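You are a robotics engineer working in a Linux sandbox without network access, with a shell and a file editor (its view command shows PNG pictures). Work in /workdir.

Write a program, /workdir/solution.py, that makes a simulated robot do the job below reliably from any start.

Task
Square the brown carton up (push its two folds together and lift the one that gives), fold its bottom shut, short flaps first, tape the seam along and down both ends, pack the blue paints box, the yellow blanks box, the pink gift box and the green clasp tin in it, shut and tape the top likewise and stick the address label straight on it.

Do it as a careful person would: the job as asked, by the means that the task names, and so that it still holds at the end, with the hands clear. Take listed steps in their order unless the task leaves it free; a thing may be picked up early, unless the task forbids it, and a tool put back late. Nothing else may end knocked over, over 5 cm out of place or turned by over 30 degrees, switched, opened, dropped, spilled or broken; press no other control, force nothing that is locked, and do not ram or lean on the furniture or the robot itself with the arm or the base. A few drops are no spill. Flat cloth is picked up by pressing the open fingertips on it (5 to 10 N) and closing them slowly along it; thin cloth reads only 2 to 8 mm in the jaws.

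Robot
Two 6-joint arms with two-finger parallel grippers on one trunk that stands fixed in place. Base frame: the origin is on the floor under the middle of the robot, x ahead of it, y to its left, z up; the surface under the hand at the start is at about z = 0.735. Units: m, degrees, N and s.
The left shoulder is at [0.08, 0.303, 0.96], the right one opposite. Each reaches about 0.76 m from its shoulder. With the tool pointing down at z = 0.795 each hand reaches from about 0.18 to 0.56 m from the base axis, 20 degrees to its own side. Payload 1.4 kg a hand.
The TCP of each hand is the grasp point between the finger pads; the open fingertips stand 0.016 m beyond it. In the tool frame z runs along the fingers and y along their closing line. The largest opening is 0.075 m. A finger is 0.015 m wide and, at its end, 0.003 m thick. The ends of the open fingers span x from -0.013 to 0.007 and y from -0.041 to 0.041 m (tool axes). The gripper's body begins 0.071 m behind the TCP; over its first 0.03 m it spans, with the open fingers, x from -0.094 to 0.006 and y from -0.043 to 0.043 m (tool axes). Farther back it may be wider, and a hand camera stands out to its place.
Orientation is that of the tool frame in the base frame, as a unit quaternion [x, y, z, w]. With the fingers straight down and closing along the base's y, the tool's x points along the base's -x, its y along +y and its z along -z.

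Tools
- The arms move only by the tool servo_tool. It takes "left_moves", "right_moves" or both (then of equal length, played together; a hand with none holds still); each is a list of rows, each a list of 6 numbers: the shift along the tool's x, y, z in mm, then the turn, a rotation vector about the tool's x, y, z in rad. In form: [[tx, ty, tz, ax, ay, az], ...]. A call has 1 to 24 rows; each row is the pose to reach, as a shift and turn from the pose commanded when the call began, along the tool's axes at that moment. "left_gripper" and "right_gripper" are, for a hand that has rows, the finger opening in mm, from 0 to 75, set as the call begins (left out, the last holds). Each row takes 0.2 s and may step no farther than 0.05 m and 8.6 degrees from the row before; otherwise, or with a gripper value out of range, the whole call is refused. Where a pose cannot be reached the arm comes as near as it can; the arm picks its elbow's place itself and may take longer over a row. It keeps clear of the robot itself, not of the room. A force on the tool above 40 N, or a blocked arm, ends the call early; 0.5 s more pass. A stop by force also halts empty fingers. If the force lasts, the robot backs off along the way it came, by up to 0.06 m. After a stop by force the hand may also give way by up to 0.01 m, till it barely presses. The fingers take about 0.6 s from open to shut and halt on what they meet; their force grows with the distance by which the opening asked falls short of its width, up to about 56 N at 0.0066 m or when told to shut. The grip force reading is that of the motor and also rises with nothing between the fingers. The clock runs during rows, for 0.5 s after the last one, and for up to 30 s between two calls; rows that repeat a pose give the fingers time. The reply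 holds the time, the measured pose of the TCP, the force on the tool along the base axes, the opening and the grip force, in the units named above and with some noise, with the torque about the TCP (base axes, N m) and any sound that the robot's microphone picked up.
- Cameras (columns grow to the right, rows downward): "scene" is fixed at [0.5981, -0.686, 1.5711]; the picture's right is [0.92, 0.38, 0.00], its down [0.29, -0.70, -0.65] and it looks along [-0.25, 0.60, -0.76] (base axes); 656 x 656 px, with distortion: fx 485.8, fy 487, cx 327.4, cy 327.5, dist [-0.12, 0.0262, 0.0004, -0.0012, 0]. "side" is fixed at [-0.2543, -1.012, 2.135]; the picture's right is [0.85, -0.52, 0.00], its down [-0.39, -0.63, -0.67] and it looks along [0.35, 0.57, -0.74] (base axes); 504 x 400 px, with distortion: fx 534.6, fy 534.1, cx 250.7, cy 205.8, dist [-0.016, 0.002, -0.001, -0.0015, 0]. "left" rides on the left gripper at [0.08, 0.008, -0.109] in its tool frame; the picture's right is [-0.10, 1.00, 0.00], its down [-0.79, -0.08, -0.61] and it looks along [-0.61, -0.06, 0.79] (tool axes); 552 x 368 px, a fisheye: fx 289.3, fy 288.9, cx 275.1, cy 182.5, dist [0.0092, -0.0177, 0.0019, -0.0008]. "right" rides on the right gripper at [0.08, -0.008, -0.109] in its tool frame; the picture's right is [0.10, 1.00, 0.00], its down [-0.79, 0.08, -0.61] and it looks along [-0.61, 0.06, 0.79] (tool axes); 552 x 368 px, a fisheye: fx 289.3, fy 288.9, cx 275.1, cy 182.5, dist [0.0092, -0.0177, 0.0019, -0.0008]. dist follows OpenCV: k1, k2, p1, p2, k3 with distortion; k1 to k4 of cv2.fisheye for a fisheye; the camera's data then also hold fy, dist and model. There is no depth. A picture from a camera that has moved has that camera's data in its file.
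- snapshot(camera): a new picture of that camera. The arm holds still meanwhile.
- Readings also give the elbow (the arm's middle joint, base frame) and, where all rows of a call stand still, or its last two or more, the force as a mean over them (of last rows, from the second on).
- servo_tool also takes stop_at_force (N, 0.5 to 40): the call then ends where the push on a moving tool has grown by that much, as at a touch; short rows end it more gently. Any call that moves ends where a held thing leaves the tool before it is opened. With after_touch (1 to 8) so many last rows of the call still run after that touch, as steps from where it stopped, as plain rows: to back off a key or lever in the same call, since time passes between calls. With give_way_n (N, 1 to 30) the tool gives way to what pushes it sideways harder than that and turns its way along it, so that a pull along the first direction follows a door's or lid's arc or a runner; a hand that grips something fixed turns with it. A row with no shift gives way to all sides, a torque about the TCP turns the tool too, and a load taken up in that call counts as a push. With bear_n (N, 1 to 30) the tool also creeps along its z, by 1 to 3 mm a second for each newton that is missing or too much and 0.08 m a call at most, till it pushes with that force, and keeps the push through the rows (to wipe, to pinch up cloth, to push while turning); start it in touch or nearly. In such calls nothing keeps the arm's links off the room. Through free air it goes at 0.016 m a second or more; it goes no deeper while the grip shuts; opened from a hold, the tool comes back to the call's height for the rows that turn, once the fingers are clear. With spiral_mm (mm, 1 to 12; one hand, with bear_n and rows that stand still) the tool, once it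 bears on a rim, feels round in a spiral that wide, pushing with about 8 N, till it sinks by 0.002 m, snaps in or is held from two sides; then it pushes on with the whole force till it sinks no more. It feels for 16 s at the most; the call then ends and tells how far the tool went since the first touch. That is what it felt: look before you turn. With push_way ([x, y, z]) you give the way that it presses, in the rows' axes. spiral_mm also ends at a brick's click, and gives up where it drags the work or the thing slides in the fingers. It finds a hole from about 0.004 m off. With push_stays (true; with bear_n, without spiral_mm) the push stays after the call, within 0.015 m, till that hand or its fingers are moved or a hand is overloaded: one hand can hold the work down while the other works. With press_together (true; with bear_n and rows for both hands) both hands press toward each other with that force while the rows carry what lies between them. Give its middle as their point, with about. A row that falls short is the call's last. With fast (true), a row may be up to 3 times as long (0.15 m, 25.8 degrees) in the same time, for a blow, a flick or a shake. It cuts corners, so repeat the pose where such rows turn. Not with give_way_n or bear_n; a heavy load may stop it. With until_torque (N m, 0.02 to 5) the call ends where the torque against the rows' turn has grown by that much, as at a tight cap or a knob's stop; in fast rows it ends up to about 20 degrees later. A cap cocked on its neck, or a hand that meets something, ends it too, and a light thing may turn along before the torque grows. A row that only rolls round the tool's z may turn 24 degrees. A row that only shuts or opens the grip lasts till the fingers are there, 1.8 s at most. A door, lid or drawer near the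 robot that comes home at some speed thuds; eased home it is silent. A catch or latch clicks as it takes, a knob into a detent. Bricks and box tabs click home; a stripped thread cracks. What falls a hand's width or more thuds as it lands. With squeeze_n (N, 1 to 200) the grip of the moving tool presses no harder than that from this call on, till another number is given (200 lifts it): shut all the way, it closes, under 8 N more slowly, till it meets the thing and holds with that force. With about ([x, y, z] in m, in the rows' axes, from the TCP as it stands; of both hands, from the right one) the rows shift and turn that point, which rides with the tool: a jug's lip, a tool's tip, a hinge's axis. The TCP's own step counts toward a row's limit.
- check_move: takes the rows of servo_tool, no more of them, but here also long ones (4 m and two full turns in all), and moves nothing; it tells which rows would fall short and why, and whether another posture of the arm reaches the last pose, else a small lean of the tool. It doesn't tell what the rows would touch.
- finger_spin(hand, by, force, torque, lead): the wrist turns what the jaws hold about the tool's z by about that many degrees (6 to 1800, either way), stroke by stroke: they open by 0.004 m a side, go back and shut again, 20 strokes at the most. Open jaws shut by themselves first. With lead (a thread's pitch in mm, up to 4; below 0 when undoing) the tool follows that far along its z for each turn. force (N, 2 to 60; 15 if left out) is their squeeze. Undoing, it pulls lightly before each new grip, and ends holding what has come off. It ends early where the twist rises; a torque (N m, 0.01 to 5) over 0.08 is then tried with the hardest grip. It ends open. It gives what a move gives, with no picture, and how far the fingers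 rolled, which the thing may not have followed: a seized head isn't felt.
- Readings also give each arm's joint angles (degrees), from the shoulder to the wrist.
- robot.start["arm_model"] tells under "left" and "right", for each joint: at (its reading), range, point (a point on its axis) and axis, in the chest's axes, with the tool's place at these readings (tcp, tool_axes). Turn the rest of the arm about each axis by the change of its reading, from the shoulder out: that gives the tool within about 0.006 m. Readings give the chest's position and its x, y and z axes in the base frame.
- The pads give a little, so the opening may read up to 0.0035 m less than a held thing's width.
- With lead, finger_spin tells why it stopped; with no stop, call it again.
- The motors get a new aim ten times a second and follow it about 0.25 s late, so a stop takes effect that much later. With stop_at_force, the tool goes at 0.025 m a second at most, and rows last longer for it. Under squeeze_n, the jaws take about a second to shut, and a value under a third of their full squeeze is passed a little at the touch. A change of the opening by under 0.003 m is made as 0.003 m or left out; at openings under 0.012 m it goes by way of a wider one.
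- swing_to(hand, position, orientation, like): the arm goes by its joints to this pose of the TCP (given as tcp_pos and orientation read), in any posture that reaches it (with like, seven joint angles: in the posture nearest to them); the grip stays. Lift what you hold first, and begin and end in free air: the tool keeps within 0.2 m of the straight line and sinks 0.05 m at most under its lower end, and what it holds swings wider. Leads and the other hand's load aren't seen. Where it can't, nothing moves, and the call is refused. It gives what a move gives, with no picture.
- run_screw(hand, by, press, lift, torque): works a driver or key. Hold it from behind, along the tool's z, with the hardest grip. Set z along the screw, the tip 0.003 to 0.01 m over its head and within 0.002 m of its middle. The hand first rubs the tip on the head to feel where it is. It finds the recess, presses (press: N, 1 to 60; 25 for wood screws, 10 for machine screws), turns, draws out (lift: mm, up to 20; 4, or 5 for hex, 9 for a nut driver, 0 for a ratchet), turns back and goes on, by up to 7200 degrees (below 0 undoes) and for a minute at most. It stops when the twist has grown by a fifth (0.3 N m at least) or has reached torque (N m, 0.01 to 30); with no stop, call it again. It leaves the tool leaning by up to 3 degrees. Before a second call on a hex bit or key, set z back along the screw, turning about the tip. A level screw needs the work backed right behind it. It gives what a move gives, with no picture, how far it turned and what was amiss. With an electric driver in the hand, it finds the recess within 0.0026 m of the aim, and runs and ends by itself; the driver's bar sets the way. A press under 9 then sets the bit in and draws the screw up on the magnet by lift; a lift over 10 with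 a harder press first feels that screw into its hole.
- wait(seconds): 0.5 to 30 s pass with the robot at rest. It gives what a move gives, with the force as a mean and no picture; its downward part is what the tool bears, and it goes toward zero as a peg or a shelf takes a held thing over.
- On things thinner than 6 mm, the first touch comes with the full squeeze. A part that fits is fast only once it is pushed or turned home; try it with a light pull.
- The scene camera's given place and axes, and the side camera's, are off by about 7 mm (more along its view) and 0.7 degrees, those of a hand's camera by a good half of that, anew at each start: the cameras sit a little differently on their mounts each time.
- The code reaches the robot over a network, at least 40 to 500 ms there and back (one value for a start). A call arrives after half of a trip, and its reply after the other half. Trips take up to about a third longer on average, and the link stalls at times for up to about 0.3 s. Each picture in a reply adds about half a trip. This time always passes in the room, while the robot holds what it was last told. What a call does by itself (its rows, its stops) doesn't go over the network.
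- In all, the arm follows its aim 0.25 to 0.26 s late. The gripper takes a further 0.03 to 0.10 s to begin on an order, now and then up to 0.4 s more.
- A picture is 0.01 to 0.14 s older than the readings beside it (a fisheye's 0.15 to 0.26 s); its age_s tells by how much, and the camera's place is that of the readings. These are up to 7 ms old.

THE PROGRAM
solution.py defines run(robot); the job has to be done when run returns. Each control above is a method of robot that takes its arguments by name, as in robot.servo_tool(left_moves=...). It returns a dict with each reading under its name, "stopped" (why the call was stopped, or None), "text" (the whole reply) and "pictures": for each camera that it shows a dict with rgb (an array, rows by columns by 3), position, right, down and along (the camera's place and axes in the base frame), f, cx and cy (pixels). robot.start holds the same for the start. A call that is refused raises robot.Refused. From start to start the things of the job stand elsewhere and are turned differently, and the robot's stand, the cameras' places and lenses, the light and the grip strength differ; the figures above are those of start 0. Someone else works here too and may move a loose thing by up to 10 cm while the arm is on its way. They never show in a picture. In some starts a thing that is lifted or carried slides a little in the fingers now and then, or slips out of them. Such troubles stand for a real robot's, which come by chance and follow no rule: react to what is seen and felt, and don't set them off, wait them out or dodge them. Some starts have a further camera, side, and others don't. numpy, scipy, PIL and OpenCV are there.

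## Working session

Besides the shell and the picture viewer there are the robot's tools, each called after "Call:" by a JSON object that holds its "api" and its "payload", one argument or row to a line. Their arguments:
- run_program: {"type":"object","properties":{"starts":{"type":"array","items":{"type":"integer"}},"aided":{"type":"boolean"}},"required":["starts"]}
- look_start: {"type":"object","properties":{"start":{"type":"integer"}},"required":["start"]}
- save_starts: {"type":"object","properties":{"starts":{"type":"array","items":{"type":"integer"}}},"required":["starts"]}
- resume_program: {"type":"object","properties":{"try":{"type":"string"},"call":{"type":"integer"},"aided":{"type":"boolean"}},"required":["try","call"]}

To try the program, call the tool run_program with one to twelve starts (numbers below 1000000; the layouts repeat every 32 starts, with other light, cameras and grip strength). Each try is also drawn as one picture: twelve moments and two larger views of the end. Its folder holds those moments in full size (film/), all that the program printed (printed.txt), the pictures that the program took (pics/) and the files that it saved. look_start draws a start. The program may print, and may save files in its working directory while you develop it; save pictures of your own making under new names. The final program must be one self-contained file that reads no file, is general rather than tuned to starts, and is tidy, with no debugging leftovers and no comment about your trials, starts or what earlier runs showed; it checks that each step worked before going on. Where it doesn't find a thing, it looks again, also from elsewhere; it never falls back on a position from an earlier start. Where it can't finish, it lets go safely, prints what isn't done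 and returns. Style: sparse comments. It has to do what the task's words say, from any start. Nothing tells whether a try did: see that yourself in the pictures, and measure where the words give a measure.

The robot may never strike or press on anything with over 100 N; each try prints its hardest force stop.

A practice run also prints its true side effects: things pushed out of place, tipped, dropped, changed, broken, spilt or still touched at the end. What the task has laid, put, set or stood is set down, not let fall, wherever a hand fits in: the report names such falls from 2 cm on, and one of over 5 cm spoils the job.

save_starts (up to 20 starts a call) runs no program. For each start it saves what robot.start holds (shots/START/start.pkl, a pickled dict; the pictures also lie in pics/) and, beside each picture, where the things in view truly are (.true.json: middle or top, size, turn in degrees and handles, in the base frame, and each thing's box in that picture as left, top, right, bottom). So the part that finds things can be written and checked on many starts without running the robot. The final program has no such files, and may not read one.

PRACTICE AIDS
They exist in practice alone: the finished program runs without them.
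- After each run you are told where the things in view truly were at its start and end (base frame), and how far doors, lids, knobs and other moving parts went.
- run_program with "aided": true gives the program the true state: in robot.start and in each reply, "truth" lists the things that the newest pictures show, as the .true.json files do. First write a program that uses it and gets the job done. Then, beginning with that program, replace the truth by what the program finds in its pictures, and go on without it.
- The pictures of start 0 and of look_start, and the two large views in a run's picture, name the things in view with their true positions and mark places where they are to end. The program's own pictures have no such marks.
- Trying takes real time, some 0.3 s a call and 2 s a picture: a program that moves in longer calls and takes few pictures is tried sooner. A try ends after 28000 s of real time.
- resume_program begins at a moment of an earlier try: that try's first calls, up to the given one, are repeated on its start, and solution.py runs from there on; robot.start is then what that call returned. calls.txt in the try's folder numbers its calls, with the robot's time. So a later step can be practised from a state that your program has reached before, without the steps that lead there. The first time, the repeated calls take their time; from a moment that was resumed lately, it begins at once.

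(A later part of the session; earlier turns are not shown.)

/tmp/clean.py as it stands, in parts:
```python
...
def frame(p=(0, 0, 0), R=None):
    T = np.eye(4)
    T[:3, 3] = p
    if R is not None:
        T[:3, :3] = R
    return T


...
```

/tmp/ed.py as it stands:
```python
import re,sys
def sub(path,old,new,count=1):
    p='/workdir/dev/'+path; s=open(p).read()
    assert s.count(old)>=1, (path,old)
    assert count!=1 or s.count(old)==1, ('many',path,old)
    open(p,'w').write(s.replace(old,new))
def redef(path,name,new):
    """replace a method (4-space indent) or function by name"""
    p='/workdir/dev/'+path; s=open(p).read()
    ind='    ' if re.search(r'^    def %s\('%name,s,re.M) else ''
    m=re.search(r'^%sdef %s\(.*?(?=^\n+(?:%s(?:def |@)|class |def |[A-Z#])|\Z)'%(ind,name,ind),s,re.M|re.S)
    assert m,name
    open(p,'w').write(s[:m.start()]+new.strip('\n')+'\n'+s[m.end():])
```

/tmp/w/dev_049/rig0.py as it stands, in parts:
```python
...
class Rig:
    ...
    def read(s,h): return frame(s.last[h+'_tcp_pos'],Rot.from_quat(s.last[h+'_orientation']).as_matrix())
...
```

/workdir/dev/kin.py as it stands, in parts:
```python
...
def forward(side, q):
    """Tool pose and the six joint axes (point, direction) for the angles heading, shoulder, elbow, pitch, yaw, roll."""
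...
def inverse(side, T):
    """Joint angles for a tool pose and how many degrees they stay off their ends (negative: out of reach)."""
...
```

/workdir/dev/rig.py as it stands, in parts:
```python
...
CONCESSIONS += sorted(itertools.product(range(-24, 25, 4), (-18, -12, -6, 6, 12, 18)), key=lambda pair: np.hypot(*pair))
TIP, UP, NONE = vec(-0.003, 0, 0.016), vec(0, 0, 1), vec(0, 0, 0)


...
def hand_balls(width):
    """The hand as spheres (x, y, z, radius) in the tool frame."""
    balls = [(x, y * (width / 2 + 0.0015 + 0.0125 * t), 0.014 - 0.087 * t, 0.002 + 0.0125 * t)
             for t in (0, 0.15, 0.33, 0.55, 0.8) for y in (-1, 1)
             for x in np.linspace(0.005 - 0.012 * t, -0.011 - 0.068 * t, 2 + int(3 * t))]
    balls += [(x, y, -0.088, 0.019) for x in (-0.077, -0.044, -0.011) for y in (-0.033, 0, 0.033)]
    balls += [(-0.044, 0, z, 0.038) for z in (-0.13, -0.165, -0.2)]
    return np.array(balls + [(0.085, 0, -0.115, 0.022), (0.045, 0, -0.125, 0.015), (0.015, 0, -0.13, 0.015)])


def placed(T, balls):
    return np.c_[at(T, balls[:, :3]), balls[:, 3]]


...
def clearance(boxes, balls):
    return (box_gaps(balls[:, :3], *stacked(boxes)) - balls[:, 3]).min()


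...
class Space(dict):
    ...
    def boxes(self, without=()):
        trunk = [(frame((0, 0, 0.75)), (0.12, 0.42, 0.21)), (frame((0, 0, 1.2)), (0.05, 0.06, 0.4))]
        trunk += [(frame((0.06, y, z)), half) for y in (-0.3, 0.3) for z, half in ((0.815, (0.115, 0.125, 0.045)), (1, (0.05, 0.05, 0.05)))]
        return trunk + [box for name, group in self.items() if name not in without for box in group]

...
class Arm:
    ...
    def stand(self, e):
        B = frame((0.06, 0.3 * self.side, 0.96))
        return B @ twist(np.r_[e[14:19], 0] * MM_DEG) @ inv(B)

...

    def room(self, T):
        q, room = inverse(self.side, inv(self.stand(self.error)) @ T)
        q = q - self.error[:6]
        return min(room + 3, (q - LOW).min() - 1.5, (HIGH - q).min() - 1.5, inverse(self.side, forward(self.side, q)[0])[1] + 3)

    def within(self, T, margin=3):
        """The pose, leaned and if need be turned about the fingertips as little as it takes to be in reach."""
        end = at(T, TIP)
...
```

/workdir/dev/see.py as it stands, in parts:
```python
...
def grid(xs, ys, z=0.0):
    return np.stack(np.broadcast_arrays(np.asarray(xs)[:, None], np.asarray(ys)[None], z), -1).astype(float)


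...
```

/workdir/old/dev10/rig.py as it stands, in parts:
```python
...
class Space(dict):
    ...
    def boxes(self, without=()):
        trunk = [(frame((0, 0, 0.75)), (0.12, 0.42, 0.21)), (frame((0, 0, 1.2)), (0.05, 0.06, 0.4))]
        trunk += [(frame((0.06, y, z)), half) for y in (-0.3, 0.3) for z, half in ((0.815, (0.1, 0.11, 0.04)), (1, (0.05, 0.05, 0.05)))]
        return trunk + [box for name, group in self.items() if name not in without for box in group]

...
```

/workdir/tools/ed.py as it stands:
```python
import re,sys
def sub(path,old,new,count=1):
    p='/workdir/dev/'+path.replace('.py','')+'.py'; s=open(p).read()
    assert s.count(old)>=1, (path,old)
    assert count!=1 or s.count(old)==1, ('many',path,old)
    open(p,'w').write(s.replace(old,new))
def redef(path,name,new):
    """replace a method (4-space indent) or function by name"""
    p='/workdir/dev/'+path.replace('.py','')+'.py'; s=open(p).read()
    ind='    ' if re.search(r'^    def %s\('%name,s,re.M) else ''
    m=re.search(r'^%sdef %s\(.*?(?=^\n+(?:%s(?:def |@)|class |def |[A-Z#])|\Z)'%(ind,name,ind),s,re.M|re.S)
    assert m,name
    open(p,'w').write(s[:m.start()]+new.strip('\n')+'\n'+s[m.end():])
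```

```bash
cd /workdir && cat dev/eyes.py
```

```text
from things import *
from scipy.optimize import least_squares
from harness import say, traceback, keep, Spy  #dbg

CAMERA_SPREAD = vec(7, 7, 12, 0.7, 0.7, 0.7)
TRUNK = np.array([(x, y, 0.92, 0.075) for x in (-0.04, 0.05) for y in np.linspace(-0.36, 0.36, 13)]
                 + [(0, 0, z, 0.05) for z in np.arange(1, 1.7, 0.05)])
TABLE_TOP = grid(np.linspace(0.25, 0.7, 10), np.linspace(-0.5, 0.5, 21), TABLE).reshape(-1, 3)
ASIDE = [(h, -12, 101, 78) for h in (0, 30, 60, 90, 110)] + [(h, 25, 66, 80) for h in (90, 110)]
# For each thing: the tint, height and size of the patch to look for, and by how many degrees it can be turned unnoticed.
SIGNS = {tint: (tint, size[2] / 2, 0.018, 0 if size[0] == size[1] else 180) for tint, size in GOODS.items()}
SIGNS.update(flat=('card', 0.01, 0.08, 360), gun=('red', 0.054, 0.025, 360), label=('white', LABEL_HIGH, 0.025, 360))
WORDS = {'flat': 'carton', 'gun': 'tape gun', 'label': 'address label', 'blue': 'blue paints box', 'yellow': 'yellow blanks box',
         'pink': 'pink gift box', 'green': 'green clasp tin'}


def loose(x):
    return frame((x[0], x[1], TABLE + x[3]), rz(x[2]) @ rx(x[4]) @ ry(x[5]))


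def loose_numbers(T):
    yaw, a, b = Rot.from_matrix(T[:3, :3]).as_euler('ZXY', degrees=True)
    return vec(T[0, 3], T[1, 3], yaw, T[2, 3] - TABLE, a, b)


def from_above(pics, tint, points):
    """The mean match of a tint at each of these points, and whether any picture shows it."""
    flat = points.reshape(-1, 3)
    shown = np.array([pic.shows(flat) for pic in pics])
    match = sum(sample(pic.tint(tint), pic.pixel(flat)) * s for pic, s in zip(pics, shown)) / shown.sum(0).clip(1)
    return match.reshape(points.shape[:2]), shown.any(0).reshape(points.shape[:2])


class Eyes(Rig):
    """The rig with its cameras, and where they last saw each thing as x, y and yaw."""

    def __init__(self, robot):
        super().__init__(robot)
        pictures = robot.start['pictures']
        self.fixed = {name: View(pictures[name]).T for name in ('scene', 'side') if name in pictures}
        self.askew, self.watching = {name: np.zeros(6) for name in self.fixed}, ['scene']
        self.mounts = {arm: inv(arm.read) @ View(pictures[arm.name]).T for arm in self.arms}
        self.casts, self.seen, self.home = {}, {}, {}
        self.near, self.right, self.left = 0.2, -0.7, 0.7

    def bulk(self, arm, q):
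        joints = forward(arm.side, q)[1]
        return np.vstack([arm.shape()(q), np.c_[np.linspace(joints[0], joints[2], 8), np.full(8, 0.04)]]) + (0, 0, 0, 0.012)

    def look(self, name):
        data = self.call('snapshot', camera=name)['pictures'][name]
        own = next((arm for arm in self.arms if arm.name == name), None)
        blind = [self.bulk(arm, arm.link(arm.motor, arm.way)) for arm in self.arms if arm is not own] + [TRUNK]
        if own:
            blind.append(placed(own.pose, np.vstack([hand_balls(own.width)[:30], own.cargo])) + (0, 0, 0, 0.002))
            T = own.pose @ self.mounts[own] @ twist(own.error[19:] * MM_DEG)
        else:
            T = self.fixed[name] @ twist(self.askew[name] * MM_DEG)
        pic = Picture(data, T, np.vstack(blind), self.casts.get(name))
        self.casts[name] = pic.cast
        self.robot.saw(name, pic)  #dbg
        return pic

    def overview(self):
        """A picture from each of the fixed cameras that are known to agree."""
        return [self.look(name) for name in self.watching]

    def stand_aside(self, points, arms):
        """Draw these arms back to where they hide least of the points from the fixed cameras."""
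        goals = {}
        for arm in arms:
            def cost(q):
                balls = self.bulk(arm, q)
                hidden = sum(behind(T[:3, 3], points, balls).mean() * share for T, share in zip(self.fixed.values(), (1, 0.4)))
                return hidden + 3e-4 * abs(q[0] - arm.aim[0]) + 0.002 * q[1] + 10 * (self.space.ruler()(balls[:-9]) < 0.01)

            q = min((vec(arm.side * h, *bends, 0, 0) for h, *bends in ASIDE), key=cost)
            if np.abs(q - arm.aim).max() > 5:
                goals[arm] = arm.stand(arm.error) @ forward(arm.side, q)[0]
        if goals:
            self.travel(goals)

    def roomy(self, arm, width=None, without=()):
        """A test of whether a pose is in reach by so many degrees and free by so many metres."""
        ruler, balls, other = self.space.ruler(without, TABLE - 1), arm.shape(width), self.other(arm).balls()

        def test(T, room, gap):
            if arm.room(T) < room:
                return False
            spheres = balls(arm.angles(T))
            return min(ruler(spheres), arm_gap(spheres, other)) > gap and (spheres[:, 2] - spheres[:, 3]).min() > TABLE
        return test

    def find(self, name, pics, lie=FLAT):
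        """Search all the table for a thing."""
        tint, high, size, period = SIGNS[name]
        if lie is not FLAT:
            high, period = at(lie, BULK[name][0][0])[2], period or 180
        points = grid(np.arange(self.near, self.near + 0.6, 0.01), np.arange(self.right, self.left, 0.01), TABLE + high)

        def blurred(tint, by):
            return cv2.GaussianBlur(from_above(pics, tint, points)[0], (0, 0), by * size / 0.01)

        score = blurred(tint, 1) * blurred('dark', 2) if name == 'label' else blurred(tint, 1) - blurred(tint, 2)
        peaks = np.nonzero((score == cv2.dilate(score, np.ones((7, 7)))) & (score > 0.3 * score.max()) & (score > 0.01))
        shape, fits = SHAPES[name].posed(lambda x: planar(x) @ lie), []
        for p in points[peaks][np.argsort(-score[peaks])[:3]]:
            for first in (0, 180)[:1 + (period > 180)]:
                x = seek(pics, shape, vec(p[0], p[1], first), max(0.025 + size / 2, 1.3 * size), range(-90, 90, 12) if period else (0,))
                fits += [self.refit(name, pics, x + (0, 0, flip), 0.012, lie) for flip in (0, 180)[:1 + (name == 'flat')]]
        return max(fits, key=lambda fit: fit.count * fit.support, default=None)

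    def refit(self, name, pics, x, shift, lie=FLAT):
        shape, turns = SHAPES[name].posed(lambda x: planar(x) @ lie), SIGNS[name][3] > 0 or lie is not FLAT
        if 'carton' in self.space:
            pics = [pic.screened(filling(self.space['carton'])) for pic in pics]
        fit = Fit(pics, shape, seek(pics, shape, x, shift, (-8, -4, 0, 4, 8) if turns else (0,)), (0.02, 0.02, 10 * turns))
        fit.lie = lie
        return fit

    def viewpoints(self, arm, target, count):
        """Poses as unlike each other as may be from which a hand's camera sees the target."""
        chance, roomy, poses = np.random.default_rng(1), self.roomy(arm), []
        for _ in range(1500):
            R = rz(chance.uniform(-130, 130)) @ ry(chance.uniform(-60, 15)) @ rx(chance.uniform(-35, 35)) @ DOWN
            eye = target - R @ unit((-0.4, 0, 0.92)) * chance.uniform(0.24, 0.34)
            T = frame(eye - R @ self.mounts[arm][:3, 3], R)
            if eye[2] - target[2] > 0.19 and roomy(T, 8, 0.025):
                poses.append(T)
        angles = np.array([arm.angles(T) for T in poses]) * (1, 1, 1, 1, 1, 0.5)
        chosen = [int(np.argmin(np.abs(angles - angles.mean(0)).sum(1)))] if poses else []
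        while 0 < len(chosen) < min(count, len(poses)):
            chosen.append(int(cdist(angles, angles[chosen]).min(1).argmax()))
        return [poses[i] for i in chosen]

    def sighting(self, name, arm=None):
        """Where a camera makes the flat carton appear, with the whitening for that."""
        pic, shape = self.look(name), SHAPES['flat'].posed(loose)
        x = seek([pic], shape, np.r_[self.seen['flat'], 0, 0, 0], 0.06, range(-9, 10, 3))
        x = x if arm else seek([pic], shape, x, 0.025, (-3, 0, 3))
        fit = Fit([pic], shape, x, (0.03, 0.03, 5, 0.02, 4, 4), (14, 9, 6, 4, 3, 2.5) if arm else (6, 4, 3, 2.5))
        say('  sighting', name, fit.x, round(fit.support, 2), fit.count)  #dbg
        if fit.support < 0.55 or fit.count < (50 if arm else 30):
            return []
        floor = vec(1e-3, 1e-3, 0.25, 1e-3, 0.3, 0.3) * (1 if arm else 0.5)
        white = np.linalg.inv(np.linalg.cholesky(np.linalg.inv(fit.sureness + 1e-6 * np.eye(6)) + np.diag(floor ** 2)))
        return [(name, pic.T, (arm.motor, arm.way) if arm else None, fit.x, white)]

    def adjust(self, sightings):
        """Settle the errors of arms and cameras so that all sightings agree on the flat carton."""
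        arms, cameras = {arm.name: arm for arm in self.arms}, len(self.fixed)
        means, spreads = np.r_[ERROR_MEAN, ERROR_MEAN, np.zeros(6 * cameras)], np.r_[ERROR_SPREAD, ERROR_SPREAD, np.tile(CAMERA_SPREAD, cameras)]

        def errors(z):
            return dict(zip([*arms, *self.fixed], np.split(means + z[3:] * spreads, np.cumsum([len(ERROR_MEAN)] * 2 + [6]))))

        def misses(z):
            e, carton, out = errors(z), planar(z[:3]), [z[3:]]
            for name, assumed, joints, x, white in sightings:
                if joints:
                    T = arms[name].hand(*joints, e[name]) @ self.mounts[arms[name]] @ twist(e[name][19:] * MM_DEG)
                else:
                    T = self.fixed[name] @ twist(e[name] * MM_DEG)
                d = loose_numbers(assumed @ inv(T) @ carton) - x
                d = white @ np.r_[d[:2], wrap(d[2]), d[3:]]
                out.append(d / (1 + d @ d / 30) ** 0.25)
            return np.concatenate(out)

        z = least_squares(misses, np.r_[self.seen['flat'], np.zeros(len(spreads))], x_scale='jac', max_nfev=12).x
        say('  adjusted', z[:3], 'misses', np.linalg.norm(misses(z)[len(spreads):].reshape(-1, 6), axis=1).round(1), 'prior', (z[3:] ** 2).sum().round())  #dbg
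        self.seen['flat'], self.space['flat'] = z[:3], bulk_of('flat', z[:3])
        self.askew, self.watching = errors(z), [sighting[0] for sighting in sightings if sighting[0] in self.fixed]
        for arm in self.arms:
            arm.error = self.askew.pop(arm.name)
            arm.aim = arm.link(arm.motor, arm.way)

    def measure_table(self, pics):
        """Find the table's edges, and fence off the wall at its left end."""
        xs, ys = np.arange(0.1, 0.95, 0.005), np.arange(-0.8, 0.8, 0.005)
        table, shown = from_above(pics, 'table', grid(xs, ys, TABLE))

        def extent(values, axis):
            bare = (table.sum(axis) > 0.3 * shown.sum(axis)) & (shown.sum(axis) > 12)
            return values[cv2.morphologyEx(bare.astype(np.uint8), cv2.MORPH_OPEN, np.ones((5, 1))).ravel() > 0][[0, -1]]

        self.near, (self.right, self.left) = extent(xs, 1)[0], extent(ys, 0)
        if self.near < 0.17:
            # The floor has the table's colour, but not its brightness.
            points = grid(xs[12:64], ys[60:-60], TABLE)
            greys = [np.log(sample(pic.grey, pic.pixel(points))) for pic in pics]
            self.near = xs[13 + sum(np.abs(grey[3:] - grey[:-3]).clip(0, 0.15).sum(1) for grey in greys).argmax()]
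        self.space['wall'] = [(frame((0.5, self.left + 0.1, 1)), (1, 0.1, 1))]

    def fence_board(self, pic):
        """Fence off the board at the back of the table, whose foot lies just before its lowest row of drawings."""
        points = grid(np.arange(self.near + 0.3, 0.95, 0.005), np.arange(-0.4, 0.4, 0.005), TABLE)
        prints = points[from_above([pic], 'card', points)[0] > 0.3]
        known, rays = stacked([box for name, x in self.seen.items() for box in bulk_of(name, x)]), pic.T[:3, 3] - prints
        for high in (0, 0.03, 0.06):
            free = box_gaps(prints + rays * high / rays[:, 2:], *known) > 0.018
            prints, rays = prints[free], rays[free]
        prints = prints[(cdist(prints, prints) < 0.012).sum(1) > 9]
        board, half = frame((self.near + 0.42, 0, TABLE)), 0.4
        if len(prints) > 60:
            first = prints[np.argsort(prints[:, 0])[:len(prints) // 2]].mean(0)
            R = max((rz(a) for a in range(-16, 17, 2)), key=lambda R: ((prints - first) @ R)[:, 0].min())
            depth, across, _ = (prints @ R).T
            row = across[depth < depth.min() + 0.04]
            board, half = frame(R @ (depth.min() - 0.025, (row.min() + row.max()) / 2, TABLE), R), max(0.23, 0.42 - np.ptp(row) / 2 - 0.03)
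        self.space['board'] = [(board @ frame(R=ry(15)) @ frame((0.1, 0, 0.15)), (0.1, half, 0.17))]

    def note_down(self, name, fit, least=0.6, shown=0.55):
        """Keep what was seen of a thing if enough of its outline bears it out."""
        if fit is None or fit.support < least or fit.count < 25 or fit.shown < shown:
            say('  not', name, fit and (fit.x, round(fit.support, 2), fit.count, round(fit.shown, 2)))  #dbg
            return False
        self.seen[name], self.space[name] = vec(*fit.x[:2], wrap(fit.x[2])), bulk_of(name, fit.x, fit.lie)
        self.robot.judge(name, fit)  #dbg
        return True

    def peer(self, arm, target):
        """A picture from the hand's camera, taken from as nearly above the target as the arm can get."""
        roomy, best = self.roomy(arm), (-np.inf, None)
        facing = heading(target - (0.06, 0.3 * arm.side, 0))
        for yaw, pitch, off, far in itertools.product((0, -30, 30), (-15, 0, 15, 30), (15, 28, 42), (0.27, 0.34)):
            R = down(facing + yaw, pitch)
            T = frame(target - R @ (ry(-off)[:, 2] * far + self.mounts[arm][:3, 3]), R)
            if roomy(T, 5, 0.03):
                best = max(best, (-abs(pitch + off) - abs(yaw) / 4 - 100 * far + min(off, 28), T), key=lambda b: b[0])
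        if best[1] is None:
            return None
        self.travel({arm: best[1]})
        self.settle(arm, tolerance=1)
        return self.look(arm.name)

    def glances(self, pics, hints):
        """Pictures of the fixed cameras, together and singly, then also of the hands' from the hinted places and all round."""
        yield pics
        yield from ([pic] for pic in pics if len(pics) > 1)
        for x, y in hints[::-1] + [(self.near + x, y) for y in (0.35, 0.1, -0.15, -0.4) for x in (0.1, 0.3)]:
            arm = self.L if y > 0 else self.R
            pic = None if arm.held or arm.push.any() else self.peer(arm, vec(x, y, TABLE))
            if pic:
                yield [pic]
                self.stand_aside(vec(x, y, TABLE)[None], [arm])
                yield self.overview()

    def search(self, name, pics=None, lies=(FLAT,)):
        """Find a thing wherever it is, and tell in which of these ways it lies."""
        hints = [self.seen[name][:2]] if name in self.seen else []
        for group in self.glances(pics or self.overview(), hints):
            fits = [fit for fit in (self.find(name, group, lie) for lie in lies) if fit]
            fit = max(fits, key=lambda fit: fit.count * fit.support ** 2 * (1 + 0.15 * (fit.lie is FLAT)), default=None)
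            len(lies) > 1 and say('  lies', *['%.2f/%d' % (f.support, f.count) for f in fits])  #dbg
            bars = [(0.7, 0.4)] if name in GOODS and not group[0].fisheye else [(0.58, 0.55), (0.8, 0.4)]
            if any(self.note_down(name, fit, *bar) for bar in bars):
                return fit.lie
            if fit and fit.count > 5 and all(np.hypot(*(fit.x[:2] - hint)) > 0.05 for hint in hints):
                hints.append(fit.x[:2])
        raise Failure(f'the {WORDS[name]} cannot be found')

    def get_bearings(self):
        """Learn the errors of arms and cameras from views of the flat carton, then find everything."""
        self.space['unknown'] = [(frame((0.6, 0, TABLE)), (0.42, 1, 0.095)), (frame((0.75, 0, 1)), (0.13, 0.4, 0.1))]
        self.space['wall'] = [(frame((0.5, 0.6, 1)), (1, 0.1, 1))]
        self.stand_aside(TABLE_TOP, self.arms)
        fits = {name: self.find('flat', [self.look(name)]) for name in self.fixed}
        self.watching = [max(fits, key=lambda name: fits[name].support * fits[name].shown + 0.2 * (name == 'scene') if fits[name] else 0)]
        self.search('flat')
        sightings = [sighting for name in self.fixed for sighting in self.sighting(name)]
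        for arm in self.arms:
            for T in self.viewpoints(arm, vec(*self.seen['flat'][:2], TABLE), 9):
                self.travel({arm: T})
                self.settle(arm, tolerance=1)
                sightings += self.sighting(arm.name, arm)
            self.stand_aside(TABLE_TOP, [arm])
        before = self.seen['flat']
        self.search('flat')
        if np.abs((self.seen['flat'] - before) / (0.005, 0.005, 1.5)).max() > 1:
            raise Failure('the carton was moved')
        if any(sum(s[0] in names for s in sightings) < least for names, least in ((self.fixed, 1), (['left'], 3), (['right'], 3))):
            raise Failure('the cameras do not see the carton')
        self.adjust(sightings)
        pics = self.overview()
        self.measure_table(pics)
        for name in ('label', 'gun', *GOODS):
            self.search(name, pics)
        self.fence_board(pics[0])
        del self.space['unknown']
```

```bash
cd /workdir && cat dev/setup.py
```

```text
from hands import *

SEAM = 112
UPPER_TIP = vec(-0.003, 0.007, 0.016)


def at_fold(C, gap=0.0):
    """The left hand at the fold of the flat carton that stays."""
    return C @ tip((0, 0.185 + gap, 0.004), rx(-38) @ down(), (-0.003, -0.003, 0.016))


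def fold_point(angle):
    return vec(0, -0.035, CARD) + rx(-angle) @ vec(0, -2 * HALF_SHORT, 0)


def under_fold(C, angle, gap=0.0):
    """The right hand at the fold that gives, when that has been raised by an angle."""
    R = rx(np.interp(angle, (60, 140), (38, 15))) @ down(0, np.interp(angle, (20, 90), (0, 15)))
    return C @ tip(fold_point(angle) - (0, gap, 0), R, UPPER_TIP)


def pinch(pitch, aside=15):
    return ry(pitch) @ rz(aside) @ down(0, 90, -90)


def on_top_flap(x):
    """The poses from before to round the uppermost bottom flap of the lying carton."""
    middle = tube(x) @ vec(0, 0, 0, 1) * 2 - planar(x) @ vec(0, HALF_SHORT, CARD / 2, 1)
    top = frame(middle[:3], rz(x[2]))
    return [top @ frame((-0.142, 0, 0.022), pinch(42)), top @ frame((-0.095, 0, 0.002), pinch(25))]


class Setup(Hands):
    """Making room, and raising the flat carton to an open one that stands bottom up."""

    shear = 8

    def squaring_room(self, x):
        """The spheres that carton and hands take while it is dragged to x and squared there."""
        C, flat = planar(x), self.seen['flat']
        sweep = [box for s in (0.25, 0.5, 0.75, 1) for box in bulk_of('flat', flat + s * np.r_[x[:2] - flat[:2], wrap(x[2] - flat[2])])]
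        lean = [(C @ frame((0, 0.195, 0), rx(-45)) @ frame((0, 0, 0.075)), (0.13, 0.02, 0.075))]
        hands = [self.L.balls(at_fold(C, 0.015), 0), self.R.balls(under_fold(C, 2, 0.015), 0.008)]
        return np.vstack([filling(sweep + lean), *hands])

    def parking(self, reserved):
        """A place where the tape gun can be changed from the hold by which it is fetched to that for taping, with the former."""
        R, boxes, options = self.R, self.space.boxes(('flat', 'gun', *GOODS)), []
        goods, test = [self.space[name] for name in GOODS if name in self.space], self.graspable(R, 'gun')
        hold = next((hold for hold in BY_HANDLE if test(planar(self.seen['gun']) @ hold)), BY_HANDLE[-1])
        for x in itertools.product(np.arange(0.28, 0.66, 0.03), np.arange(-0.62, -0.2, 0.03), (-110, -95, -80, -65, 65, 80, 95, 110)):
            room = min(R.room(up(planar(x) @ T, high)) for T in (hold, FOR_TAPING) for high in (0, 0.05))
            if room > 3 and x[0] > self.near + 0.06 and x[1] > self.right + 0.07:
                gun = filling(bulk_of('gun', x))
                hand = np.vstack([R.balls(planar(x) @ T, 0.045) for T in (hold, FOR_TAPING)])
                gap = min(clearance(bulk_of('gun', x), reserved), clearance(boxes, np.vstack([gun, hand])) - 0.01)
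                crowd = sum(clearance(thing, np.vstack([gun, hand])) < 0.015 for thing in goods)
                options.append((min(gap, 0.03) * 600 + 1.5 * min(room, 12) - 6 * crowd + 20 * min(x[1] - self.right, 0.14), gap, vec(*x)))
        return max(options, key=lambda option: option[0], default=(0, -1, None))[1:] + (hold,)

    def plan_table(self):
        """Choose where the carton is squared and worked on, and where the tape gun waits."""
        self.bench = frame((max(0.43, self.near + 0.09), 0, TABLE), rz(SEAM))
        boxes, spots, least = self.space.boxes(('flat', 'gun', *GOODS)), [], max(0.39, self.near + 0.06)
        self.turning = np.array([(*at(self.bench, p), 0.05) for p in grid(*[np.linspace(-0.12, 0.12, 7)] * 2, 0.03).reshape(-1, 3)
                                 if np.hypot(*p[:2]) < 0.13])
        for x in itertools.product(least + vec(0, 0.025, 0.05), np.arange(-0.14, 0.1, 0.03), (-10, 0, 10, 20, 30)):
            x = vec(*x)
            poses = on_top_flap(np.r_[x, 0]) + [under_fold(planar(x), a) for a in (2, 90, 140)]
            room = min(self.L.room(at_fold(planar(x))), *map(self.R.room, poses))
            if room > 0:
                gap = min(clearance(boxes, self.squaring_room(x)), *(clearance(boxes, self.R.balls(T)) + 0.02 for T in poses[:2]))
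                spots.append((np.abs((x - (0.42, -0.02, 3)) / (0.05, 0.06, 20)).sum() - 300 * min(gap, 0.025) - min(room, 15) / 8, x))
        plans = []
        for cost, x in sorted(spots, key=lambda spot: spot[0])[:8]:
            room = np.vstack([self.squaring_room(x), self.turning])
            gap, park, hold = self.parking(room)
            plans.append((cost - 200 * min(gap, 0.02), x, park, hold, room))
            if gap > 0.02:
                break
        _, self.squaring, self.park, self.by_handle, room = min(plans, key=lambda plan: plan[0])
        hands = [self.R.balls(planar(self.park) @ T, 0.045) for T in (self.by_handle, FOR_TAPING)]
        self.reserved = np.vstack([room, filling(bulk_of('gun', self.park)), *hands])

    def move_gun(self, x):
        """Bring the tape gun to a place, by way of another if no one hold serves for both."""
        R, self.bound = self.R, x
        for _ in range(4):
            if R.held:
                self.put(R, self.spot)
            self.find_again('gun')
            if alike(self.seen['gun'], x) and 'gun' in self.home:
                return
            hold, self.spot = self.onward_hold('gun', self.seen['gun']), x
            if hold is None:
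                hold, self.spot = self.staging('gun', self.turning)
            if hold is None:
                hold, self.spot = self.by_handle, x
            self.take(R, 'gun', hold)
        raise Failure('the tape gun does not stay where it is put')

    def clear_table(self):
        """Move the goods out of the way of the work, and the tape gun to where it waits."""
        pics = self.overview()
        for name in GOODS:
            self.check_on(name, pics)
        self.plan_table()
        say('plan', self.squaring, self.park)  #dbg
        for turn_no in range(4):
            in_the_way = [name for name in GOODS if clearance(self.space[name], self.reserved) < (0.001 if name in self.home else 0.01)]
            moved = [self.attempt(self.restage, name, self.reserved) for name in in_the_way]
            if in_the_way and not any(moved):
                self.attempt(self.slide, in_the_way[turn_no % len(in_the_way)])
        self.park_gun()

    def park_gun(self):
        self.attempt(self.move_gun, self.park, tries=4, arms=[self.R])

    def check_on(self, name, pics=None):
        """Look for a thing anew if the fixed cameras show that it is no longer where it was."""
        pics = pics or self.overview()
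        fit = self.refit(name, pics, self.seen[name], 0.015)
        if fit.shown > 0.6 and fit.support < 0.45:
            self.search(name, pics)

    def see_flat(self):
        self.stand_aside(filling(self.space['flat'])[:, :3], self.arms)
        pics = self.overview()
        if not self.note_down('flat', self.refit('flat', pics, self.seen['flat'], 0.04), 0.7):
            self.search('flat', pics)
        return self.seen['flat']

    def drag_flat(self):
        """Slide the flat carton under two fingertips to where it is squared."""
        for _ in range(5):
            x = self.see_flat()
            by = np.r_[self.squaring[:2] - x[:2], wrap(self.squaring[2] - x[2])]
            if np.abs(by / (0.012, 0.018, 6)).max() < 1:
                return
            by /= np.ceil(abs(by[2]) / 50 + 1e-6)
            line = rz(-x[2] - by[2] / 2)[:, 1]
            line *= min(0.13, 0.095 / (abs(line[0]) + 1e-6))

            def tips(s, high=0.0):
                return {arm: arm.within(tip(at(planar(x + s * by), arm.side * line + (0.011 + high) * UP),
                                            rx(-15 * arm.side) @ down(0, 10))) for arm in self.arms}

            self.travel(tips(0, 0.05), {self.L: 0, self.R: 0})
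            self.move(tips(0), step=0.015)
            self.bear({arm: -4 * UP for arm in self.arms})
            way = [tips(s) for s in np.linspace(0.2, 1, 5)]
            pull = {arm: 1.5 * units((way[-1][arm] - way[-2][arm])[:3, 3]) - 4 * UP for arm in self.arms}
            self.move({arm: [poses[arm] for poses in way] for arm in self.arms}, step=0.015, push=pull)
            self.bear({arm: NONE for arm in self.arms})
            self.move(tips(1, 0.04), step=0.02)
            self.seen['flat'], self.space['flat'] = x + by, bulk_of('flat', x + by)
        raise Failure('the carton does not slide')

    def push_folds(self, C):
        """Push the two folds of the flat carton together until the one that gives rises."""
        L, R = self.arms
        Y = C[:3, 1]
        self.bear({L: -2 * UP, R: -2 * UP})
        self.move({L: at_fold(C), R: R.within(under_fold(C, 2))}, rows=10, push={L: -5 * Y - 2 * UP, R: 5 * Y - 2 * UP})
        start = {arm: arm.touch for arm in self.arms}
        self.tell('touch', L, R)  #dbg
        for force, lift in ((14, 0), (18, 0.012), (22, 0.02), (26, 0.026), (28, 0.035)):
            self.move({L: at_fold(C), R: R.within(up(under_fold(C, 2), lift))}, rows=3, push={L: -force * Y - 2 * UP, R: force * Y + 0.5 * UP})
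            closed, risen = (R.touch - start[R] - L.touch + start[L]) @ Y, (R.touch - start[R])[2]
            self.tell((force, round(closed, 3), round(risen, 3)), L, R)  #dbg
            if closed > 0.035:
                raise Failure('a fingertip slipped over the fold')
            if risen > 0.022:
                return
        raise Failure('the fold does not rise')

    def raise_fold(self, start):
        """Carry the fold that gives up and over, so far beyond square that it springs back to square."""
        L, R = self.arms
        C = planar(self.seen['flat'])
        Y = C[:3, 1]
        L.contact, R.contact = vec(-0.003, -0.003, 0.016), UPPER_TIP
        self.travel({L: up(at_fold(C, 0.015), 0.035), R: R.within(up(under_fold(C, start, 0.015), 0.035))}, {L: 0, R: 0.008})
        self.move({L: at_fold(C, 0.015), R: R.within(under_fold(C, start, 0.015))}, step=0.01)
        if start < 10:
            self.push_folds(C)
        else:
            self.move({L: at_fold(C), R: R.within(under_fold(C, start))}, rows=6, push={L: -2 * Y - 2 * UP, R: Y})
        for angle, aim, share in ((25, 0.185, 1), (45, 0.185, 1), (65, 0.185, 1), (85, 0.185, 1), (100, 0.185, 1), (110, 0.12, 1),
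                                  (112, 0.09, 1), (125, 0.11, 1), (136, 0.11, 1), (120, 0.1, 0.4), (95, 0.03, 0)):
            if angle < start:
                continue
            bracing = L.push.any() and angle < 112
            way, arc = unit(vec(0, aim, 0) - fold_point(angle)), rx(-angle)[:, 2]
            force = C[:3, :3] @ way * min(14, share * min(0.1 + 0.016 * angle, 0.9) / 0.15 / max(way @ arc, 0.05))
            self.move({L: at_fold(C) if bracing else L.within(shifted(at_fold(C), 0.1 * Y + 0.13 * UP)), R: R.within(under_fold(C, angle))},
                      step=0.015, push={R: force, L: bracing * (-(force @ Y) * Y - 2 * UP)})
            if angle > 130:
                self.call('wait', seconds=4)
            self.tell(angle, L, R)  #dbg
        self.move({R: R.within(shifted(R.goal, 0.03 * UP - 0.04 * Y))})
        L.contact = R.contact = TIP

    def watch(self, shape, x, spread, shift=0.03, least=0.6, busy=False):
        """The carton's shape as the fixed cameras see it, if need be with the free hands drawn aside and far from where it was."""
        def fitted(x, shift, turns):
            return Fit(pics, shape, seek(pics, shape, x, shift, turns), spread, (9, 6, 4, 3, 2.5))

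        for again in (False, True)[busy:]:
            if again and not busy:
                self.stand_aside(shape.corners(x).reshape(-1, 3), [arm for arm in self.arms if not arm.push.any() and not arm.held])
            pics = self.overview()
            fit = fitted(x, shift, (-10, -5, 0, 5, 10))
            if again and fit.support < least + 0.12:
                starts = [np.r_[x[:2], x[2] + yaw, shear, x[4:]] for yaw in range(-75, 76, 15) for shear in (-8, 0, 8)]
                fit = max([fit] + [fitted(start, 0.08, (-5, 0, 5)) for start in starts], key=lambda fit: fit.count * fit.support)
            self.robot.judge_carton(pics, shape, fit)  #dbg
            if fit.support > least and fit.shown > (0.3 if again else 0.55):
                return fit.x
        raise Failure('the carton is not as it should be')

    def see_tube(self):
        """Where the lying carton is and how far it has been raised."""
        self.space['flat'] = [(planar(self.seen['flat']) @ frame((0, 0.07, 0.077)), (0.13, 0.17, 0.08))]
        self.stand_aside(filling(self.space['flat'])[:, :3], self.arms)
        pics, shape = self.overview(), carton_shape(tube, OPEN)
        starts = [seek(pics, shape, np.r_[self.seen['flat'], shear, OPEN], 0.05, (-10, 0, 10)) for shear in (10, -5, -20, -40, -60, -85)]
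        fit = max((Fit(pics, shape, x, (0.03, 0.03, 10, 10, 0, 0, 0, 0), (9, 6, 4, 3, 2.5)) for x in starts), key=lambda f: f.count * f.support)
        self.robot.judge_carton(pics, shape, fit)  #dbg
        if fit.support < 0.6:
            raise Failure('the carton is not as it should be')
        self.seen['flat'], self.space['flat'] = fit.x[:3], carton_bulk(tube(fit.x), OPEN, OPEN)
        return fit.x

    def stand_up(self, x):
        """Pinch the lying carton by a bottom flap and stand it bottom up at the bench."""
        R, (before, around) = self.R, on_top_flap(x)
        self.travel({R: up(before, 0.06)}, {R: 0.065})
        self.move({R: before}, step=0.015)
        self.move({R: around}, step=0.015)
        self.move({R: up(around, 0.02)}, rows=5, jaws={R: 0}, squeeze_n=200)
        self.tell('pinch', R)  #dbg
        if not 0.0012 < R.width < 0.006:
            self.move({R: [around, before, up(before, 0.06)]}, step=0.015, jaws={R: 0.065})
            raise Failure('the flap is not pinched')
        C, D = frame(around[:3, 3], rz(x[2])), self.bench @ frame((0, HALF_SHORT, 0), rz(90))
        way = [C @ frame((0.01, 0, 0.115), pinch(35)), frame((D[0, 3], -0.02, 1.03), rz(-25) @ pinch(65)),
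               frame((D[0, 3], -0.07, 1.02), rz(-80) @ pinch(90)), D @ frame((0, 0, 0.26), pinch(100))]
        self.move({R: way}, step=0.025)
        self.move({R: D @ frame((0, 0, 0.222), pinch(95))}, step=0.01)
        self.grip(R, 0.04, rows=3)
        del self.space['flat']
        self.place_carton(up(self.bench, 0.127), OPEN, OPEN)
        self.move({R: R.within(D @ frame((0.003, 0, 0.28), pinch(105)), 0)})

    def square_up(self):
        """Raise the carton from wherever it has got to, until it stays square, and stand it up."""
        for _ in range(4):
            if 'flat' not in self.space:
                return
            x = self.see_tube()
            if x[3] > -7:
                return self.stand_up(x)
            if x[3] < -80:
                self.drag_flat()
            self.raise_fold(2 if x[3] < -80 else 90 + x[3])
        raise Failure('the carton does not stay square')

    def place_carton(self, B, upper, lower):
        self.box, self.upper, self.lower = B, upper, lower
        self.space['carton'] = carton_bulk(B, upper, lower)

    def see_carton(self, upper=None, loose=0, **options):
        """The frame of the standing carton, given roughly how its upper flaps stand."""
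        high, upper = self.box[2, 3], self.upper if upper is None else upper
        x = np.r_[self.box[:2, 3], heading(self.box[:3, 0]), self.shear, upper]
        x = self.watch(carton_shape(lambda x: planar(x, high), self.lower), x,
                       (0.03, 0.03, 10, 1.5 + abs(self.shear) / 2, *[loose] * 4), **options)
        self.shear = x[3]
        self.place_carton(planar(x, high), x[4:], self.lower)
        return self.box

    def checkpoint(self, tag):  #dbg
        type(self.robot).__name__ == 'Dry' or keep(self, tag)  #dbg

    def tell(self, what, *arms):  #dbg
        say(self.robot.n, what, *['%s lag %s P %s' % (a.name[0], (a.lag * 1000).round(0), a.pressing.round(0)) for a in arms], self.robot.peek())  #dbg
```

```bash
cd /workdir && python3 - <<'E'
exec(open('tools/ed.py').read())
sub('rig',"((0.815, (0.115, 0.125, 0.045)), (1,","((0.815, (0.1, 0.11, 0.04)), (1,")
sub('eyes',"TABLE_TOP = grid(","# The robot keeps its hands' cameras this far from the shelf that its arms stand on.\nSHELF, LENS = [(frame((0, 0, 0.7)), (0.16, 0.42, 0.12))], np.array([(0.085, 0, -0.115, 0.062)])\nTABLE_TOP = grid(")
sub('eyes',"            if arm.room(T) < room:\n                return False","            if arm.room(T) < room or clearance(SHELF, placed(T, LENS)) < 0:\n                return False")
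E
export OMP_NUM_THREADS=1
(python3 tools/dry.py work Job "$(cat /tmp/all.txt)" $(seq 0 2 31) > /tmp/d0.txt 2>&1 &
python3 tools/dry.py work Job "$(cat /tmp/all.txt)" $(seq 1 2 31) > /tmp/d1.txt 2>&1 ; wait); cut -c1-260 /tmp/d0.txt /tmp/d1.txt | head -80
```

```text
0 1070s/13s shut_short:l:arm=-18 shut_short:r:arm=-18 peel_label:l:fixed=-6 
2 1014s/12s shut_short:l:arm=-18 shut_short:r:arm=-18 peel_label:l:fixed=-6 
4 972s/17s shut_short:l:arm=-13 shut_short:r:arm=-13 peel_label:l:fixed=-6 
6 1029s/12s shut_short:l:arm=-18 shut_short:r:arm=-18 lower_to:r:fixed=-9 peel_label:l:fixed=-6 
8 1031s/13s shut_short:l:arm=-18 shut_short:r:arm=-18 peel_label:l:fixed=-7 
10 1009s/13s shut_short:l:arm=-18 shut_short:r:arm=-18 peel_label:l:fixed=-6 
12 949s/12s shut_short:l:arm=-18 shut_short:r:arm=-18 peel_label:l:fixed=-6 
14 977s/12s shut_short:l:arm=-18 shut_short:r:arm=-18 peel_label:l:fixed=-7 
16 1048s/15s shut_short:l:arm=-18 shut_short:r:arm=-18 peel_label:l:fixed=-6 
18 1077s/13s shut_short:l:arm=-18 shut_short:r:arm=-18 peel_label:l:fixed=-6 
20 1026s/13s shut_short:l:arm=-18 shut_short:r:arm=-18 peel_label:l:fixed=-6 
22 1019s/12s shut_short:l:arm=-18 shut_short:r:arm=-18 peel_label:l:fixed=-6 
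24 1047s/14s shut_short:l:arm=-18 shut_short:r:arm=-18 peel_label:l:fixed=-6 
26 1068s/14s take:l:fixed=1 shut_short:l:arm=-18 shut_short:r:arm=-18 peel_label:l:fixed=-6 
28 1025s/13s shut_short:l:arm=-18 shut_short:r:arm=-18 peel_label:l:fixed=-7 
30 932s/11s shut_short:l:arm=-18 shut_short:r:arm=-18 peel_label:l:fixed=-6 
1 1030s/13s shut_short:l:arm=-18 shut_short:r:arm=-18 peel_label:l:fixed=-6 
3 1032s/15s shut_short:l:arm=-18 shut_short:r:arm=-18 peel_label:l:fixed=-7 
5 1024s/13s stand_up:r:trunk=-20 shut_short:l:arm=-18 shut_short:r:arm=-18 peel_label:l:fixed=-7 
7 956s/12s shut_short:l:arm=-18 shut_short:r:arm=-18 peel_label:l:fixed=-6 
9 1047s/13s shut_short:l:arm=-18 shut_short:r:arm=-18 peel_label:l:fixed=-6 
11 1026s/14s shut_short:l:arm=-18 shut_short:r:arm=-18 peel_label:l:fixed=-3 
13 956s/13s shut_short:l:arm=-18 shut_short:r:arm=-18 peel_label:l:fixed=-6 
15 950s/13s shut_short:l:arm=-18 shut_short:r:arm=-18 peel_label:l:fixed=-7 
17 1010s/12s shut_short:l:arm=-18 shut_short:r:arm=-18 peel_label:l:fixed=-6 
19 1062s/14s stand_up:r:trunk=-17 shut_short:l:arm=-18 shut_short:r:arm=-18 lower_to:r:fixed=-14 peel_label:l:fixed=-6 
21 1053s/14s shut_short:l:arm=-18 shut_short:r:arm=-18 peel_label:l:fixed=-7 
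23 1007s/12s shut_short:l:arm=-18 shut_short:r:arm=-18 peel_label:l:fixed=-6 
25 1031s/13s shut_short:l:arm=-18 shut_short:r:arm=-18 peel_label:l:fixed=-6 
27 1004s/13s shut_short:l:arm=-18 shut_short:r:arm=-18 peel_label:l:fixed=-6 
29 1000s/12s shut_short:l:arm=-18 shut_short:r:arm=-18 peel_label:l:fixed=-6 
31 972s/14s shut_short:l:arm=-18 shut_short:r:arm=-18 peel_label:l:fixed=-7 
```

```bash
cd /workdir && python3 - <<'E'
exec(open('tools/ed.py').read())
sub('eyes',"# The robot keeps its hands' cameras this far from the shelf that its arms stand on.\nSHELF, LENS = [(frame((0, 0, 0.7)), (0.16, 0.42, 0.12))], np.array([(0.085, 0, -0.115, 0.062)])\n","")
sub('eyes',"            if arm.room(T) < room or clearance(SHELF, placed(T, LENS)) < 0:\n","            if arm.room(T) < room:\n")
sub('rig',"TIP, UP, NONE = vec(-0.003, 0, 0.016), vec(0, 0, 1), vec(0, 0, 0)\n","TIP, LENS, UP, NONE = vec(-0.003, 0, 0.016), vec(0.085, 0, -0.115), vec(0, 0, 1), vec(0, 0, 0)\nSHELF_CORNER = vec(0.16, 0.42, 0.82)\n")
sub('rig',"[(0.085, 0, -0.115, 0.022), ","[(*LENS, 0.022), ")
redef('rig','room','''
    def room(self, T):
        """By how many degrees a pose is in reach; the robot also keeps the hand's camera off the shelf that bears its arms."""
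        q, room = inverse(self.side, inv(self.stand(self.error)) @ T)
        q, gap = q - self.error[:6], np.linalg.norm(np.maximum(np.abs(at(T, LENS)) - SHELF_CORNER, 0)) - 0.055
        return min(room + 3, (q - LOW).min() - 1.5, (HIGH - q).min() - 1.5, inverse(self.side, forward(self.side, q)[0])[1] + 3, 400 * gap)
''')
E
export OMP_NUM_THREADS=1
(python3 tools/dry.py work Job "$(cat /tmp/all.txt)" $(seq 0 2 31) > /tmp/d0.txt 2>&1 &
python3 tools/dry.py work Job "$(cat /tmp/all.txt)" $(seq 1 2 31) > /tmp/d1.txt 2>&1 ; wait); cat /tmp/d0.txt /tmp/d1.txt | sed 's/shut_short:.:arm=-1[0-9] //g; s/peel_label:l:fixed=-[0-9]//' | cut -c1-260 | head -80
```

```text
0 1071s/12s  
2 1014s/13s  
4 973s/18s  
6 1029s/13s lower_to:r:fixed=-9  
8 1031s/13s  
10 1012s/13s  
12 948s/13s  
14 981s/13s  
16 1048s/16s  
18 1077s/14s  
20 1026s/13s  
22 1022s/12s  
24 1048s/12s  
26 1068s/11s take:l:fixed=1  
28 1026s/10s  
30 937s/7s  
1 1031s/13s  
3 1032s/16s  
5 1028s/14s stand_up:r:trunk=-20  
7 956s/12s  
9 1047s/14s  
11 1025s/14s  
13 961s/14s  
15 951s/14s  
17 1010s/13s  
19 1062s/15s stand_up:r:trunk=-17 lower_to:r:fixed=-14  
21 1053s/14s  
23 1009s/13s  
25 1031s/11s  
27 1007s/11s  
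29 1000s/10s  
31 974s/9s  
```

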